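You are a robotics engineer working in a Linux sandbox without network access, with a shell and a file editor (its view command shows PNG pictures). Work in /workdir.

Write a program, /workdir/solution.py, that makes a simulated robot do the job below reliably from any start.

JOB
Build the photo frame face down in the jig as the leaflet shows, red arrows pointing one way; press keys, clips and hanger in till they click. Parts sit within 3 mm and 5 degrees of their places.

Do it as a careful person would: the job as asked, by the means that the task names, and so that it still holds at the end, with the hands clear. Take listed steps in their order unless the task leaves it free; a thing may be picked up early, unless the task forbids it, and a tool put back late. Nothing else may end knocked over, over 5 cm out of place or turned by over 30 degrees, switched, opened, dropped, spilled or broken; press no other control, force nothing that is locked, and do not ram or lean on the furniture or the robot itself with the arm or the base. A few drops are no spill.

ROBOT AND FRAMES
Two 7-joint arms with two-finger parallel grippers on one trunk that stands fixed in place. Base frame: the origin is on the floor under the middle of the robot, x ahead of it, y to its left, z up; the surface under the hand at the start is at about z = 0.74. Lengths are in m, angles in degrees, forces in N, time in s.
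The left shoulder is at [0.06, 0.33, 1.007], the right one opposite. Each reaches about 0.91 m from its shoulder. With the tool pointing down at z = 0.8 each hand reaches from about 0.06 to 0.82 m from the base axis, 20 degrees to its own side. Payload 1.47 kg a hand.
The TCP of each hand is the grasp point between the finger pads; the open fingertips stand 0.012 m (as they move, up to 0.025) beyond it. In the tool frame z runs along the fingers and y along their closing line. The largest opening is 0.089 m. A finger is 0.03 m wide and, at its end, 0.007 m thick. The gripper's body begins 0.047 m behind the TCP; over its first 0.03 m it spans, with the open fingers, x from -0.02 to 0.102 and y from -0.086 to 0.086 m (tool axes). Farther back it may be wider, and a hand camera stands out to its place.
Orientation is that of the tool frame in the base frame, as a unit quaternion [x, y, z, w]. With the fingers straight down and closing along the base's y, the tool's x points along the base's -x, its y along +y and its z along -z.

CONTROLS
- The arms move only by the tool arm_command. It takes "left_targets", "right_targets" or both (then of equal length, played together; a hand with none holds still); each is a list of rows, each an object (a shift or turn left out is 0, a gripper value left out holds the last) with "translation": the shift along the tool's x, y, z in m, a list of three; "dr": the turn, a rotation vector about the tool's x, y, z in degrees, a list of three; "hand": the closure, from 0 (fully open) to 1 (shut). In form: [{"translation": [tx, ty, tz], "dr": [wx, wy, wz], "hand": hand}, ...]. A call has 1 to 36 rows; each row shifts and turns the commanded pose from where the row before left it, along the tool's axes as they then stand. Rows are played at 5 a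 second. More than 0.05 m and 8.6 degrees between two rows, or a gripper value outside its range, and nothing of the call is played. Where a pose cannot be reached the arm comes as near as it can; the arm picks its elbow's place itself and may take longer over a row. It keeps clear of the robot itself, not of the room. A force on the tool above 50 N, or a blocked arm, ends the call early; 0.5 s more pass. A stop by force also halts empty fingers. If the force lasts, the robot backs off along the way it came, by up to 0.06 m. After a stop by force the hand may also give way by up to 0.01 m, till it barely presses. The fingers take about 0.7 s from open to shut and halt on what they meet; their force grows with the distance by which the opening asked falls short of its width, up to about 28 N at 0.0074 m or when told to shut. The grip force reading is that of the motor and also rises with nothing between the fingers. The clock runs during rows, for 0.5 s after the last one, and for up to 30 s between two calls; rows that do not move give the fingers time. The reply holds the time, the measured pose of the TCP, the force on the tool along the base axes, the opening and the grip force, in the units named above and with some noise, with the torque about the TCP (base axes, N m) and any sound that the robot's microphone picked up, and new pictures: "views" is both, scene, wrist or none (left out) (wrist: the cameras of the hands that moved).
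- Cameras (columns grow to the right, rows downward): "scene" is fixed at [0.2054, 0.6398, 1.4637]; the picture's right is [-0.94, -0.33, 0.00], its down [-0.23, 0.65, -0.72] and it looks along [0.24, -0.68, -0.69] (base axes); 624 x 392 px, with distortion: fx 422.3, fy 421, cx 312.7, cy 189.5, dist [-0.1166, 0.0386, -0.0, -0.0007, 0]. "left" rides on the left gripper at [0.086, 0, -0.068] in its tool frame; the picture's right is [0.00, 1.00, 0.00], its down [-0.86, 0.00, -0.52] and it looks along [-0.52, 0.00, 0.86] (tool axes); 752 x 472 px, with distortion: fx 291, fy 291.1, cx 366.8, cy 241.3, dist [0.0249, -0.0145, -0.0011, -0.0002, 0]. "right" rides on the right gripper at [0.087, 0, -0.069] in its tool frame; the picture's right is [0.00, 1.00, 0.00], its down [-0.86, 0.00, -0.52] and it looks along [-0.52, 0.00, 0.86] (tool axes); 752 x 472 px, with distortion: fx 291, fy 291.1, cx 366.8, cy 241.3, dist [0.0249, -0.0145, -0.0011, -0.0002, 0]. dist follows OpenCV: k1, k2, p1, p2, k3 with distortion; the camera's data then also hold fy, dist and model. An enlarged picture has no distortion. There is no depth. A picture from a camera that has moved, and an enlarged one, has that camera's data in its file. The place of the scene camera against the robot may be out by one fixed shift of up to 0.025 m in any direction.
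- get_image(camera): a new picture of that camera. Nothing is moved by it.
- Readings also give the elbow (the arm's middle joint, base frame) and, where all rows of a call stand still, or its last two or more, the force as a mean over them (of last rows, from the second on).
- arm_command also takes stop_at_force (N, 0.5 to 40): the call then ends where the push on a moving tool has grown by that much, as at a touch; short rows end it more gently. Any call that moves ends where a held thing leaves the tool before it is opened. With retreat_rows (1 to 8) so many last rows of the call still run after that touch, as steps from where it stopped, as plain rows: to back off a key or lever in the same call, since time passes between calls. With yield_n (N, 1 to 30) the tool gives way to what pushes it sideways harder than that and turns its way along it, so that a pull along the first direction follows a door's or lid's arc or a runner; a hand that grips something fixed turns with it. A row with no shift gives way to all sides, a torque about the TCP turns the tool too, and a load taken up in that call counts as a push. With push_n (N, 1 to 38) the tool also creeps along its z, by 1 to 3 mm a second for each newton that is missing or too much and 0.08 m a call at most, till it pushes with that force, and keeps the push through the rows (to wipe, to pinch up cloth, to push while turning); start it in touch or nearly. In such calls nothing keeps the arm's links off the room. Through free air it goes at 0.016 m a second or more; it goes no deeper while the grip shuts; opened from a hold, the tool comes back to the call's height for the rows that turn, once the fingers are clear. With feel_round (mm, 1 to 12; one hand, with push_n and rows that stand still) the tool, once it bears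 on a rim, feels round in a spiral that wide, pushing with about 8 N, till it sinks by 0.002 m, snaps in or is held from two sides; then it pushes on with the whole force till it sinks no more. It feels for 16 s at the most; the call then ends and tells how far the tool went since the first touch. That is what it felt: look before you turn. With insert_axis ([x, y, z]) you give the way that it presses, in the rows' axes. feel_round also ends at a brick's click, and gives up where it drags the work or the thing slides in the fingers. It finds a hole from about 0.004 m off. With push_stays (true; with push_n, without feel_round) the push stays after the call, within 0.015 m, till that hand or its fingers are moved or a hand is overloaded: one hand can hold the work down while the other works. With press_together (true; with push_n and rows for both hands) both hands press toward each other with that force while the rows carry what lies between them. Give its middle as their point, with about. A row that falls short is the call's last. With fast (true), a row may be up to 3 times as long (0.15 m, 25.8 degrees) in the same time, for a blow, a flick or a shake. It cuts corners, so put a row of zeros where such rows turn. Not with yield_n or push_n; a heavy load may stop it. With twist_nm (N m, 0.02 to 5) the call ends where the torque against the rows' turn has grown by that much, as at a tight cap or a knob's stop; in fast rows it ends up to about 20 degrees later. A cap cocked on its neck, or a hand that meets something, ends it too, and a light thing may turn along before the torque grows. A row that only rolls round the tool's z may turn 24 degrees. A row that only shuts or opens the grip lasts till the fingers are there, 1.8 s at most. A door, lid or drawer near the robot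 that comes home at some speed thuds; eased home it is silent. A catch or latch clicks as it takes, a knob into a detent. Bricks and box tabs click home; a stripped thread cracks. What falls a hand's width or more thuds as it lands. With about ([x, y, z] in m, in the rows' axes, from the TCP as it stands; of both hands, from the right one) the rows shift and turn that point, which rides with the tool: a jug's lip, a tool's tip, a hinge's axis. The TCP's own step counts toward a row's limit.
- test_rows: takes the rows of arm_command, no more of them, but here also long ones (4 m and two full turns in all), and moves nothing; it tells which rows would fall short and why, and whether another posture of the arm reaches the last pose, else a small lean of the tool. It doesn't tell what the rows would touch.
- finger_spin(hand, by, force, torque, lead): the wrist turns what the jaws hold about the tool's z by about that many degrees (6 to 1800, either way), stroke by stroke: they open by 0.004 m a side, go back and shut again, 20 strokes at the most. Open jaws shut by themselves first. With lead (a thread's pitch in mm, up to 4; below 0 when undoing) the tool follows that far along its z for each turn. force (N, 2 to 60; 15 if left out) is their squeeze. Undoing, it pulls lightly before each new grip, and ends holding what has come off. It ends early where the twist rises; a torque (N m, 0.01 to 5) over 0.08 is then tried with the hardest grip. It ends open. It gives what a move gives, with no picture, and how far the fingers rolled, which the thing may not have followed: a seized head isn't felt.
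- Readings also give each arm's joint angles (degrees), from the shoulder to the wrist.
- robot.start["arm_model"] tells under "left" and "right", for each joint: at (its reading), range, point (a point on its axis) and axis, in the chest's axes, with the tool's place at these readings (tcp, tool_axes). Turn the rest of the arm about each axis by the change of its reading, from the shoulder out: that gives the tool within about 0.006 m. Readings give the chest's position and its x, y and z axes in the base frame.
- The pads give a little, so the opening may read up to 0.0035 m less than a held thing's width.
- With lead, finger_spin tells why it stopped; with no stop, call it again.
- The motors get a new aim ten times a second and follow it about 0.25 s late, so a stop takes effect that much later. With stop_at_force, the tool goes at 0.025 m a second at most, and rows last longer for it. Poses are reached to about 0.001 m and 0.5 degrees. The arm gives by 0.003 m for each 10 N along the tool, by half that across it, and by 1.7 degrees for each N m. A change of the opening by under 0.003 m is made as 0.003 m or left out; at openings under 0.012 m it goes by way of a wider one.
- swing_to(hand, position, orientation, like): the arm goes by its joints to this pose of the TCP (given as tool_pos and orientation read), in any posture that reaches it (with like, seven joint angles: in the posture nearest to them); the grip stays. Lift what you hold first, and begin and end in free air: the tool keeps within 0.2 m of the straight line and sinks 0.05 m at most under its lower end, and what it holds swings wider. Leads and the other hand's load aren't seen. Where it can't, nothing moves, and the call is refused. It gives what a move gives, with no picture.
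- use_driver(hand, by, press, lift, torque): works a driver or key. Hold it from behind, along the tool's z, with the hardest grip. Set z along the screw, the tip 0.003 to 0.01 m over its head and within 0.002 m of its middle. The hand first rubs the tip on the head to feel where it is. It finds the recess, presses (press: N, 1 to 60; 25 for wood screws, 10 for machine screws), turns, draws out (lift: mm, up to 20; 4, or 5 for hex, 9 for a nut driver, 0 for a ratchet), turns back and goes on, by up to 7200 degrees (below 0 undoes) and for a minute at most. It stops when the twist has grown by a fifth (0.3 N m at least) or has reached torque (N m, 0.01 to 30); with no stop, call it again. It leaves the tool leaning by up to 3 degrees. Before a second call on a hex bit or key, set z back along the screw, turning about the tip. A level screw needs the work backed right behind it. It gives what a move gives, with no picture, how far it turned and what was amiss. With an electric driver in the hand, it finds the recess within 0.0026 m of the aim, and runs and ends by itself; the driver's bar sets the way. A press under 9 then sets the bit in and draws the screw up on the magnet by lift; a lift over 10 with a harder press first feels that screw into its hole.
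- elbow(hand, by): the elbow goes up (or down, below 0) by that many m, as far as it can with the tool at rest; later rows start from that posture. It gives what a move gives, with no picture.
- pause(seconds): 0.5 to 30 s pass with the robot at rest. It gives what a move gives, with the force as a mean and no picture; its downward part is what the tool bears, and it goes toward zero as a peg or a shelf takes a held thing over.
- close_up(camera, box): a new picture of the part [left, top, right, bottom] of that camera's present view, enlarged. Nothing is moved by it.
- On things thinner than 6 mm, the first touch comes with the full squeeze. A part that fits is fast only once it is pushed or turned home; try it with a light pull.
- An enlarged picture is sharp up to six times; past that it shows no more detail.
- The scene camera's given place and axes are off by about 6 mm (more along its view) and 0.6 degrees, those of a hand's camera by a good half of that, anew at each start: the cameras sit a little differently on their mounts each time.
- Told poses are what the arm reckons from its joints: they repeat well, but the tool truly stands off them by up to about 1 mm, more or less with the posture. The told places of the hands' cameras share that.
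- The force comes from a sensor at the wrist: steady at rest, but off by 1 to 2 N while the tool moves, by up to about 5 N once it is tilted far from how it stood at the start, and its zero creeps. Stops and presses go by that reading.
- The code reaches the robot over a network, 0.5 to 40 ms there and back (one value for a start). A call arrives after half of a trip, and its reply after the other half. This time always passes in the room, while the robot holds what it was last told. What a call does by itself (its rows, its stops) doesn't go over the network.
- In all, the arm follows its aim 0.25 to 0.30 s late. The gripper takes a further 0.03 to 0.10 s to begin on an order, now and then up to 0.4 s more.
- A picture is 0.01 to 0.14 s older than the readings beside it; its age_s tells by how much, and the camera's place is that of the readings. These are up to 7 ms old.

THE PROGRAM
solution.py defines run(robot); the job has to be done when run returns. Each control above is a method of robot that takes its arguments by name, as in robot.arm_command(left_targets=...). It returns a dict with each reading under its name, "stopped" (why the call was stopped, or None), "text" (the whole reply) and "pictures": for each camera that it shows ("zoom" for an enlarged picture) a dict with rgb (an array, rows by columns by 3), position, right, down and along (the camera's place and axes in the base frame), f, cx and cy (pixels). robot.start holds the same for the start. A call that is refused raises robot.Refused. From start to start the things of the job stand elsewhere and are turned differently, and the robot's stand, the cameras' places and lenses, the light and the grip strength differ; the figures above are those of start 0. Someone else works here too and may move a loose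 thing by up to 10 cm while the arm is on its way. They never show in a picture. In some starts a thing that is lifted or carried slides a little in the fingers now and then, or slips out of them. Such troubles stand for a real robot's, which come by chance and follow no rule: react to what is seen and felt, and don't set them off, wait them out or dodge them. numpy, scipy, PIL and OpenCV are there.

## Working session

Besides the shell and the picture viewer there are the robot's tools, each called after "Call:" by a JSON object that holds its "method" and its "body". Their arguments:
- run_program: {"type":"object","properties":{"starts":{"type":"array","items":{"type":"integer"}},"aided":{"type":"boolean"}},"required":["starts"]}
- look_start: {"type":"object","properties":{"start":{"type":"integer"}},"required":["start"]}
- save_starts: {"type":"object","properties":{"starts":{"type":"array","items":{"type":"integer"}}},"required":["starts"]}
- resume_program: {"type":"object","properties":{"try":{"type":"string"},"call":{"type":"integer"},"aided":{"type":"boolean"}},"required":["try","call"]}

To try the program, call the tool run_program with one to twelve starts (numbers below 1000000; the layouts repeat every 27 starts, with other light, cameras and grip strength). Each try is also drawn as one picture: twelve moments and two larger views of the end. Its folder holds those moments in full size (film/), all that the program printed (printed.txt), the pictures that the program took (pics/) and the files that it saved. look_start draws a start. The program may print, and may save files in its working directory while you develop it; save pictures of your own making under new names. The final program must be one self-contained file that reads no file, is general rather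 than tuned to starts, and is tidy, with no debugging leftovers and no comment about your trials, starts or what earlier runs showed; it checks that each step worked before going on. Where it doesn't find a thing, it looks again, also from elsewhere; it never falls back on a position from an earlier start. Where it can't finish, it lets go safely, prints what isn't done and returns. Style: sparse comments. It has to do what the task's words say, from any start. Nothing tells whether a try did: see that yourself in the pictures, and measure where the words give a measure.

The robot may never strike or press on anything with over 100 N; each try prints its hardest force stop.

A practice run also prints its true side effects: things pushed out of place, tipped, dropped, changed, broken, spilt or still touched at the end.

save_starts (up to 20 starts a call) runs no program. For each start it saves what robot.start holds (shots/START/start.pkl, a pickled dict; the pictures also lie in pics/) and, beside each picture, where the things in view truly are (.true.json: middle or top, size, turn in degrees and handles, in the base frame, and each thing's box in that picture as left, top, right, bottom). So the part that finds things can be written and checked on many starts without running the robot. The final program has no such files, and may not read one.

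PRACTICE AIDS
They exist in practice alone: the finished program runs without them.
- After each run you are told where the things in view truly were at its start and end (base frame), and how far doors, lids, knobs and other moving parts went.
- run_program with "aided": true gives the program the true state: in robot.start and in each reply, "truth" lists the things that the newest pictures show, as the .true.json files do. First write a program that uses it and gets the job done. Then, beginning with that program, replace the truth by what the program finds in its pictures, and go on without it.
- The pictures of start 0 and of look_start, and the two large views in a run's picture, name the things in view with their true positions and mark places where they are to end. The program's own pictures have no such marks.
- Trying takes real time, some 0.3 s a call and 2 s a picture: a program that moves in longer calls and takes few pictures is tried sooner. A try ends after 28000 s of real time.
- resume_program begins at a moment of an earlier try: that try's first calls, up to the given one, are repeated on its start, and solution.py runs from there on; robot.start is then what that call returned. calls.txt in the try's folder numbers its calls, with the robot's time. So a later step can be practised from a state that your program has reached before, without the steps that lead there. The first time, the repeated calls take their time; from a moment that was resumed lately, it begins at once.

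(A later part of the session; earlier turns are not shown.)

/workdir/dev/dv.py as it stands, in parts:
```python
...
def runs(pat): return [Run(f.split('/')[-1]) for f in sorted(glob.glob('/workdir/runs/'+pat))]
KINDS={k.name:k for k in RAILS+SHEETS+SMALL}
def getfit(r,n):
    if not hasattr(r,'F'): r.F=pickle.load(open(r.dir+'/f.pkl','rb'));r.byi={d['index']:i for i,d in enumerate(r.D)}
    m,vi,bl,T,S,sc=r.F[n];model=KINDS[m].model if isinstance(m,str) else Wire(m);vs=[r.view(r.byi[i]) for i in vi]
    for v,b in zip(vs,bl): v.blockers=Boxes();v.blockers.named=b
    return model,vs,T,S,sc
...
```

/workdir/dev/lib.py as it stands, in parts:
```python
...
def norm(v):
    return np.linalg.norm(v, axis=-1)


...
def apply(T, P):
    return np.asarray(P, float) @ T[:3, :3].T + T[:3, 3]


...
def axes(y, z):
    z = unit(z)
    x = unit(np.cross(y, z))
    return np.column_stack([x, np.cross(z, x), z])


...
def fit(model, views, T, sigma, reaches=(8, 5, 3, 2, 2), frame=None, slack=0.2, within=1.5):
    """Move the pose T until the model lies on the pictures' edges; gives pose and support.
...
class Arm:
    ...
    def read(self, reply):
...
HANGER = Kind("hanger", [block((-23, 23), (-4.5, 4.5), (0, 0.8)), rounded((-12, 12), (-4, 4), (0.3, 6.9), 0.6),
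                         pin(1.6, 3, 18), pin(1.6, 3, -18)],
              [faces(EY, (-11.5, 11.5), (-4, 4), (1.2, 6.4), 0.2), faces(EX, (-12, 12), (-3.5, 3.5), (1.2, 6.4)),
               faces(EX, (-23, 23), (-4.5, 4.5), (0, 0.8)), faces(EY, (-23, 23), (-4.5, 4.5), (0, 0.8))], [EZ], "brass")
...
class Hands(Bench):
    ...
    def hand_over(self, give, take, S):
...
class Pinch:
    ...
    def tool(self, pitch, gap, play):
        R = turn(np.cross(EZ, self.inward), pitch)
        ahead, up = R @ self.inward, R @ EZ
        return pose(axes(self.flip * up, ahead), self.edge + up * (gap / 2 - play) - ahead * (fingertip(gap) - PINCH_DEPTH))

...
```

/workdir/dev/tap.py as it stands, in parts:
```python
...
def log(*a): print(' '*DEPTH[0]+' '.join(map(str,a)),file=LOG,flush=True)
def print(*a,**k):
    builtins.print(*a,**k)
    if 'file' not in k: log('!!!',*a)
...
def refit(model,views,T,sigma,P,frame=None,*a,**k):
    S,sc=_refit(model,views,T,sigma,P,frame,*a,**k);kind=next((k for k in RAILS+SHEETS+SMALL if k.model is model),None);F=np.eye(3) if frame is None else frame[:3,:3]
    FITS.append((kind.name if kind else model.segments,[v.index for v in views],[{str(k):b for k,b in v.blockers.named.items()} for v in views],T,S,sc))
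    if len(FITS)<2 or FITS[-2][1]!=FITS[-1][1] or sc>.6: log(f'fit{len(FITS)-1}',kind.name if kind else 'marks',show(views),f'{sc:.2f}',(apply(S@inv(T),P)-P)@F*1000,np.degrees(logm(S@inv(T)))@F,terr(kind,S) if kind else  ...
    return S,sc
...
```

View /tmp/m.png

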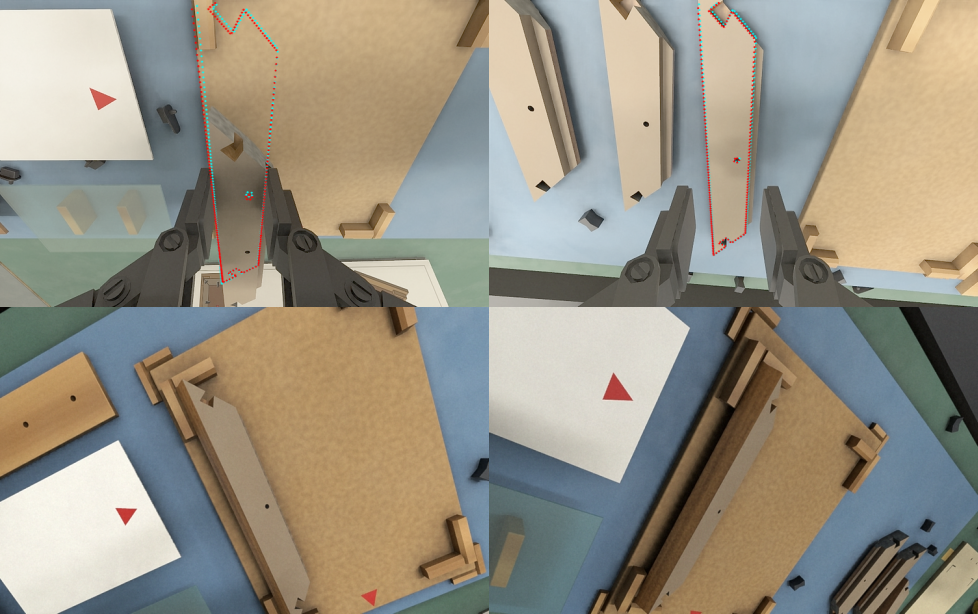

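```bash
cd /workdir
cat > dev/t2.py <<'EOF'
from dv import *
import re,copy
N={'key':'bow tie key','clip':'back clip','hanger':'toothed brass hanger'};R={}
for r in runs('020*'):
    L=open(r.dir+'/log.txt').read();ns=[int(x) for x in re.findall(r'> hand_over[^\n]*\n(?: #[^\n]*\n)* fit(\d+)',L)]
    for n in ns:
        m,vs,T,S,sc=getfit(r,n);k=KINDS[r.F[n][0]];P=apply(T,k.middle)
        tr=[t['centre'] for t in r.true[vs[-1].d['index']] or [] if t['name']==N[k.name]]
        if not tr: continue
        t=min(tr,key=lambda t:norm(P-t))
        if norm(P-t)>.01: continue
        F=axes(vs[-1].tool[:3,1],P-vs[-1].eye);m2=copy.copy(m);m2.shade=None if k is not HANGER else m.shade
        V=[(T,0),(S,sc),refit(m,vs,T,(1.5,1.5,.3,1,1,1),P,F,3),refit(m2,vs,T,(1.5,1.5,.3,1,1,1),P,F,3),refit(m2,vs,T,(1.5,1.5,1.5,1,1,1),P,F,2)]
        R.setdefault(k.name,[]).append([[*((apply(X,k.middle)-t)@vs[-1].tool[:3,:3]*1000),s] for X,s in V])
for k,a in R.items():
    a=np.array(a);print(k,len(a))
    for i,n in enumerate(['prior','old','depth.3','+noshade','free noshade']): print(f' {n:13}mean',a[:,i].mean(0),'sd',a[:,i].std(0),'max',abs(a[:,i,:3]).max(0),'min',a[:,i,3].min().round(2))
EOF
python3 dev/t2.py
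```

```text
key 19
 prior        mean [-0.43  0.5   0.63  0.  ] sd [0.83 0.72 0.61 0.  ] max [1.72 1.37 1.63] min 0.0
 old          mean [ 0.8   0.29 -1.22  0.79] sd [0.59 0.6  1.16 0.13] max [1.8  1.54 3.18] min 0.59
 depth.3      mean [-0.02 -0.06  0.58  0.82] sd [0.48 0.66 0.75 0.13] max [0.88 1.2  1.88] min 0.51
 +noshade     mean [ 0.04 -0.05  0.39  0.94] sd [0.47 0.51 0.67 0.04] max [0.96 0.88 1.55] min 0.87
 free noshade mean [ 0.6   0.06 -0.93  0.95] sd [0.55 0.45 0.81 0.02] max [1.41 0.98 2.77] min 0.91
clip 20
 prior        mean [ 0.25 -0.1   0.85  0.  ] sd [0.76 0.97 0.79 0.  ] max [1.52 1.93 2.33] min 0.0
 old          mean [ 0.24 -0.04  0.07  0.85] sd [0.67 0.44 1.16 0.05] max [1.15 0.95 1.94] min 0.71
 depth.3      mean [-0.03 -0.05  0.66  0.83] sd [0.57 0.46 0.8  0.05] max [1.2  0.99 2.31] min 0.7
 +noshade     mean [ 0.06 -0.03  0.56  0.86] sd [0.57 0.46 0.77 0.04] max [1.2  0.99 2.18] min 0.77
 free noshade mean [ 0.29 -0.02 -0.06  0.86] sd [0.56 0.46 0.95 0.04] max [1.22 0.98 1.73] min 0.77
hanger 2
 prior        mean [ 0.11 -0.38  0.04  0.  ] sd [0.85 0.88 0.41 0.  ] max [0.97 1.26 0.45] min 0.0
 old          mean [ 0.49 -0.17 -1.64  0.81] sd [0.6  0.75 1.   0.14] max [1.1  0.92 2.65] min 0.67
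 depth.3      mean [ 0.08 -0.31 -0.1   0.88] sd [0.26 0.59 0.24 0.06] max [0.34 0.91 0.34] min 0.82
 +noshade     mean [ 0.08 -0.31 -0.1   0.88] sd [0.26 0.59 0.24 0.06] max [0.34 0.91 0.34] min 0.82
 free noshade mean [ 0.66 -0.12 -1.59  0.79] sd [0.59 0.79 0.75 0.16] max [1.25 0.92 2.34] min 0.63
```

```bash
cd /workdir && wc -l src/*.py && ls
```

```text
   112 src/a_base.py
   254 src/b_vision.py
   551 src/c_arm.py
   146 src/d_parts.py
    87 src/e_grasp.py
   207 src/f_find.py
   252 src/g_bench.py
   232 src/h_hands.py
   394 src/i_build.py
  2235 total
dev
pics
runs
shots
solution.py
src
src_ctx2
src_ctx3
src_ctx4
start0
```

```bash
cd /workdir && cat src/a_base.py src/b_vision.py
```

```text
"""Builds the photo frame in its jig: rails, keys, glass, photo, back, clips, hanger."""
import functools
import itertools

import cv2
import numpy as np
from scipy.spatial import ConvexHull
from scipy.spatial.distance import cdist
from scipy.spatial.transform import Rotation

MM = 0.001
EX, EY, EZ = np.eye(3)


class Failed(Exception):
    """A step did not work; the caller may look again and retry."""


class NoWay(Failed):
    """An arm cannot get to a pose."""


class Hopeless(Exception):
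    """The job cannot be finished."""


# ---------------------------------------------------------------- geometry

def unit(v):
    v = np.asarray(v, float)
    return v / (np.linalg.norm(v, axis=-1, keepdims=True) + 1e-12)


def norm(v):
    return np.linalg.norm(v, axis=-1)


def expm(v):
    return cv2.Rodrigues(np.array(v, float))[0]


def logm(R):
    return Rotation.from_matrix(R[:3, :3]).as_rotvec()


def turn(axis, degrees):
    return expm(unit(axis) * np.radians(degrees))


def pose(R=None, p=(0, 0, 0)):
    T = np.eye(4)
    if R is not None:
        T[:3, :3] = R
    T[:3, 3] = p
    return T


def inv(T):
    return pose(T[:3, :3].T, -T[:3, :3].T @ T[:3, 3])


def apply(T, P):
    return np.asarray(P, float) @ T[:3, :3].T + T[:3, 3]


def shifted(T, d):
    return pose(T[:3, :3], T[:3, 3] + d)


def raised(T, dz):
    return shifted(T, EZ * dz)


def backed(T, d):
    return shifted(T, -T[:3, 2] * d)


def turned(T, R, about):
    return pose(R @ T[:3, :3], about + R @ (T[:3, 3] - about))


def axes(y, z):
    z = unit(z)
    x = unit(np.cross(y, z))
    return np.column_stack([x, np.cross(z, x), z])


def angle(A, B):
    return np.degrees(np.arccos(np.clip((np.sum(A[:3, :3] * B[:3, :3]) - 1) / 2, -1, 1)))


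def heading(v):
    return np.degrees(np.arctan2(v[1], v[0]))


def wrap(degrees):
    return (degrees + 180) % 360 - 180


def between(A, B, s):
    R = A[:3, :3] @ expm(s * logm(A[:3, :3].T @ B[:3, :3]))
    return pose(R, A[:3, 3] + s * (B[:3, 3] - A[:3, 3]))


def downward(camera_side):
    """Fingers straight down, the camera toward the given heading."""
    return turn(EZ, camera_side) @ np.diag([1.0, -1.0, -1.0])


def sight_from(azimuth, tilt):
    """A line of sight tilted off the plumb line, the eye toward the given heading."""
    return turn(EZ, azimuth) @ turn(EY, tilt) @ -EZ
# ---------------------------------------------------------------- pictures and model fitting

def camera_pose(pic):
    U, _, V = np.linalg.svd(np.column_stack([pic["right"], pic["down"], pic["along"]]))
    return pose(U @ V, pic["position"])


def sample(image, uv):
    flat = np.asarray(uv, np.float32).reshape(-1, 2)
    if not len(flat):
        return np.zeros(np.shape(uv)[:-1] + image.shape[2:], image.dtype)
    grid = np.resize(flat, (-(-len(flat) // 512), 512, 2))
    out = cv2.remap(image, grid, None, cv2.INTER_LINEAR, borderMode=cv2.BORDER_REPLICATE)
    return out.reshape((-1,) + image.shape[2:])[:len(flat)].reshape(np.shape(uv)[:-1] + image.shape[2:])


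def disc(radius):
    return cv2.getStructuringElement(cv2.MORPH_ELLIPSE, (2 * int(radius) + 1,) * 2)


class View:
    """An undistorted picture, its camera's pose, and the pixels that the robot hides."""

    def __init__(self, pic, C, tool=None, gap=None):
        self.f, self.c = pic["f"], np.array([pic["cx"], pic["cy"]])
        self.rgb = np.ascontiguousarray(pic["rgb"])
        if pic.get("dist") is not None:
            K = np.array([[self.f, 0, self.c[0]], [0, pic.get("fy", self.f), self.c[1]], [0, 0, 1]])
            plain = K.copy()
            plain[1, 1] = self.f
            maps = cv2.initUndistortRectifyMap(K, np.array(pic["dist"], float), None, plain,
                                               self.rgb.shape[1::-1], cv2.CV_32FC1)
            self.rgb = cv2.remap(self.rgb, *maps, cv2.INTER_CUBIC, borderMode=cv2.BORDER_REPLICATE)
        self.C, self.tool, self.gap = C, tool, gap
        self.hidden = np.ones(self.rgb.shape[:2], np.uint8)
        self.hidden[5:-5, 5:-5] = 0
        self.blockers = None
        self._smooth = None

    @property
    def eye(self):
        return self.C[:3, 3]

    @property
    def smooth(self):
        if self._smooth is None:
            self._smooth = cv2.GaussianBlur(self.rgb.astype(np.float32), (0, 0), 0.9)
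        return self._smooth

    def local(self, P):
        return (np.asarray(P, float) - self.eye) @ self.C[:3, :3]

    def project(self, P):
        d = self.local(P)
        return d[..., :2] / np.maximum(d[..., 2:], 0.005) * self.f + self.c

    def ray(self, uv):
        d = (np.asarray(uv, float) - self.c) / self.f
        return unit(np.concatenate([d, np.ones_like(d[..., :1])], -1) @ self.C[:3, :3].T)

    def on_level(self, uv, z):
        d = self.ray(uv)
        return self.eye + d * (z - self.eye[2]) / np.minimum(d[..., 2:], -1e-3)

    def pixels_per_mm(self, P):
        return self.f * MM / max(self.local(P)[2], 0.02)

    def shows(self, uv):
        return sample(self.hidden, np.round(np.clip(uv, -10, 2000))) == 0

    def mask(self, pieces):
        out = np.zeros(self.rgb.shape[:2], np.uint8)
        for P in pieces:
            if self.local(P)[:, 2].max() > 0.01:
                hull = cv2.convexHull(np.clip(self.project(P), -2e4, 2e4).astype(np.float32))
                cv2.fillConvexPoly(out, np.round(hull * 8).astype(np.int32), 1, shift=3)
        return out

    def hide(self, pieces, grow=3):
        self.hidden |= cv2.dilate(self.mask(pieces), disc(grow))
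        return self


def along_segments(view, T, A, B, spacing):
    """Points on the model's segments A-B, with the picture's normals to their right."""
    a, b = view.project(apply(T, A)), view.project(apply(T, B))
    length = np.minimum(norm(b - a), 3000) + 1e-9
    ends = np.cumsum(length)
    at = np.arange(spacing / 2, ends[-1], spacing) if len(ends) else np.zeros(0)
    k = np.searchsorted(ends, at)
    s = (1 - (ends[k] - at) / length[k])[:, None]
    d = unit(b - a)[k]
    return A[k] + s * (B[k] - A[k]), np.column_stack([d[:, 1], -d[:, 0]])


class Wire:
    """Straight edges that show as a change of colour."""

    def __init__(self, segments, shade=None):
        self.segments, self.shade = np.asarray(segments, float), shade

    def outline(self, view, T, spacing=5):
        return along_segments(view, T, self.segments[:, 0], self.segments[:, 1], spacing)


class Solid:
    """A union of convex pieces, known by its silhouette."""

    def __init__(self, pieces, shade=None):
        hulls = [ConvexHull(P) for P in pieces]
        self.pieces = [h.points[h.vertices] for h in hulls]
        self.planes = [np.unique(h.equations.round(7), axis=0) for h in hulls]
        self.points = np.vstack(self.pieces)
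        self.shade = shade

    def placed(self, T):
        return [apply(T, P) for P in self.pieces]

    def outline(self, view, T, spacing=5):
        rims = []
        for P in self.pieces:
            uv = view.project(apply(T, P))
            k = cv2.convexHull(uv.astype(np.float32), returnPoints=False)[:, 0]
            rims.append((P[k], uv[k]))
        X, n = along_segments(view, T, np.vstack([P for P, _ in rims]),
                              np.vstack([np.roll(P, -1, 0) for P, _ in rims]), spacing)
        beyond = view.project(apply(T, X)) + 1.5 * n
        free = np.ones(len(X), bool)
        for _, uv in rims:
            d = np.roll(uv, -1, 0) - uv
            normals = np.column_stack([d[:, 1], -d[:, 0]])
            free &= (beyond @ normals.T - np.sum(uv * normals, 1)).max(1) > 0
        return X[free], n[free]


def ring(points):
    points = np.asarray(points, float)
    return np.stack([points, np.roll(points, -1, 0)], 1)


def prism(outline, low, high):
    """All in mm."""
    return np.array([[x, y, z] for x, y in outline for z in (low, high)]) * MM


def block(x, y, z):
    return prism(itertools.product(x, y), *z)


def ramp(v, low, high):
    return np.clip((v - low) / (high - low), 0, 1)


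def brassiness(rgb):
    r, g, b = np.moveaxis(np.asarray(rgb, np.float32) + 4, -1, 0)
    return ramp((g - b) / g, 0.35, 0.55) * ramp(g / r, 0.69, 0.76) * ramp(r / g, 0.93, 1.03)


def find_edges(view, uv, n, reach, shade):
    """Offset along each normal of the likeliest edge, and how distinct it is (0 to 1)."""
    steps = np.arange(-int(np.ceil(reach)) - 3, int(np.ceil(reach)) + 4)
    line = uv[:, None] + steps[None, :, None] * n[:, None]
    side = np.column_stack([-n[:, 1], n[:, 0]])[:, None]
    colour = np.mean([sample(view.smooth, line + k * side) for k in (range(-9, 10, 3) if shade == "clear" else (-1.5, 0, 1.5))], 0)
    slope = norm(colour[:, 2:] - colour[:, :-2])
    inner, outer = colour[:, :-6], colour[:, 6:]
    before, mid, after = slope[:, 1:-3], slope[:, 2:-2], slope[:, 3:-1]
    contrast = (mid - 2.5) / (norm(colour[:, 3:-3]) + 40)
    if shade == "clear":
        contrast = 2.5 * (mid - 1.5) / (norm(colour[:, 3:-3]) + 40)
    elif shade == "dark":
        contrast = contrast * (0.25 + 0.75 * ramp(outer.max(2) / (inner.max(2) + 1), 0.85, 1.05))
        contrast = contrast * (1 - 0.8 * ramp(np.ptp(inner, axis=2), 22, 50))
    elif shade == "brass":
        contrast = contrast * (1 - 0.7 * brassiness(outer)) * (0.4 + 0.6 * brassiness(inner))
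    strength = np.clip(contrast, 0, None) / (np.abs(contrast) + 0.04) * ((mid >= before) & (mid >= after))
    k = np.argmax(strength * (1 - 0.35 * (steps[3:-3] / (reach + 1)) ** 2), 1)
    i = np.arange(len(k))
    bend = np.minimum(before[i, k] - 2 * mid[i, k] + after[i, k], -1e-6)
    return steps[3:-3][k] + np.clip((before[i, k] - after[i, k]) / (2 * bend), -0.5, 0.5), strength[i, k]


def visible_outline(model, view, T, spacing=5):
    X, n = model.outline(view, T, spacing)
    P = apply(T, X)
    uv = view.project(P)
    seen = ((uv > 4) & (uv < np.array(view.rgb.shape[1::-1]) - 5)).all(1)
    if view.blockers is not None and seen.any():
        seen[seen] = ~view.blockers.hide(view.eye, P[seen])
    return P[seen], uv[seen], n[seen]


def support(model, views, T, within=1.5):
    """Share of the model's outline that lies on edges of the pictures."""
    hits = []
    for view, pose_in_view in zip(views, T if isinstance(T, list) else [T] * len(views)):
        _, uv, n = visible_outline(model, view, pose_in_view)
        if len(uv):
            offset, strength = find_edges(view, uv, n, within + 1, model.shade)
            hits.append(ramp(strength, 0.1, 0.45) * (1 - ramp(np.abs(offset), within, within + 1.5)))
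    return sum(h.sum() for h in hits) / max(sum(len(h) for h in hits), 20)


def solve_within(A, b, low, high):
    """Solve the normal equations, holding at its bound each unknown that would pass it."""
    x, free = np.zeros(len(b)), np.ones(len(b), bool)
    while True:
        x[free] = np.linalg.solve(A[free][:, free], b[free] - A[free][:, ~free] @ x[~free])
        within = np.clip(x, low, high)
        worst = np.argmax(np.abs(x - within) / (high - low))
        if x[worst] == within[worst]:
            return x
        x[worst], free[worst] = within[worst], False


def fit(model, views, T, sigma, reaches=(8, 5, 3, 2, 2), frame=None, slack=0.2, within=1.5):
    """Move the pose T until the model lies on the pictures' edges; gives pose and support.

    sigma tells how far T may be off (twice that at most): mm along, then degrees about the axes of frame.
    slack is how far (mm) each picture's camera may be off against the others.
    """
    start, T = T, T.copy()
    F = np.eye(3) if frame is None else frame[:3, :3]
    loose = slack if len(views) > 1 else 1e-4
    sigma = np.r_[np.array(sigma[:3]) * MM, np.radians(sigma[3:]), [loose * MM] * (2 * len(views))]
    prior, limit = sigma ** -2, np.r_[2 * sigma[:6], 8 * sigma[6:]]
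    shifts = np.zeros((len(views), 2))
    for reach in reaches:
        off = np.r_[(T[:3, 3] - start[:3, 3]) @ F, logm(T[:3, :3] @ start[:3, :3].T) @ F, shifts.ravel()]
        rows, offsets, weights = [], [], []
        for k, view in enumerate(views):
            P, uv, n = visible_outline(model, view, shifted(T, view.C[:3, :2] @ shifts[k]))
            if not len(P):
                continue
            offset, strength = find_edges(view, uv, n, reach, model.shade)
            d = view.local(P)
            g = np.column_stack([n, -np.sum(n * d[:, :2], 1) / d[:, 2]]) * view.f / d[:, 2:]
            J = np.zeros((len(P), len(prior)))
            J[:, 6 + 2 * k:8 + 2 * k] = g[:, :2]
            g = g @ view.C[:3, :3].T
            J[:, :3], J[:, 3:6] = g @ F, np.cross(P - T[:3, 3], g) @ F
            rows.append(J)
            offsets.append(offset)
            weights.append(strength ** 2)
        if not rows:
            return start, 0.0
        J, r, strength = np.vstack(rows), np.concatenate(offsets), np.concatenate(weights)
        x = np.zeros(len(prior))
        for scale in (reach, reach / 2, reach / 3, reach / 4):
            w = strength / (1 + ((r - J @ x) / max(scale, 0.7)) ** 2) ** 1.5 / max(1, reach / 3)
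            x = solve_within((J.T * w) @ J + np.diag(prior), J.T @ (w * r) - prior * off, -limit - off, limit - off)
        T = pose(expm(F @ x[3:6]) @ T[:3, :3], T[:3, 3] + F @ x[:3])
        shifts += x[6:].reshape(-1, 2)
    return T, support(model, views, [shifted(T, v.C[:3, :2] @ s) for v, s in zip(views, shifts)], within)
```

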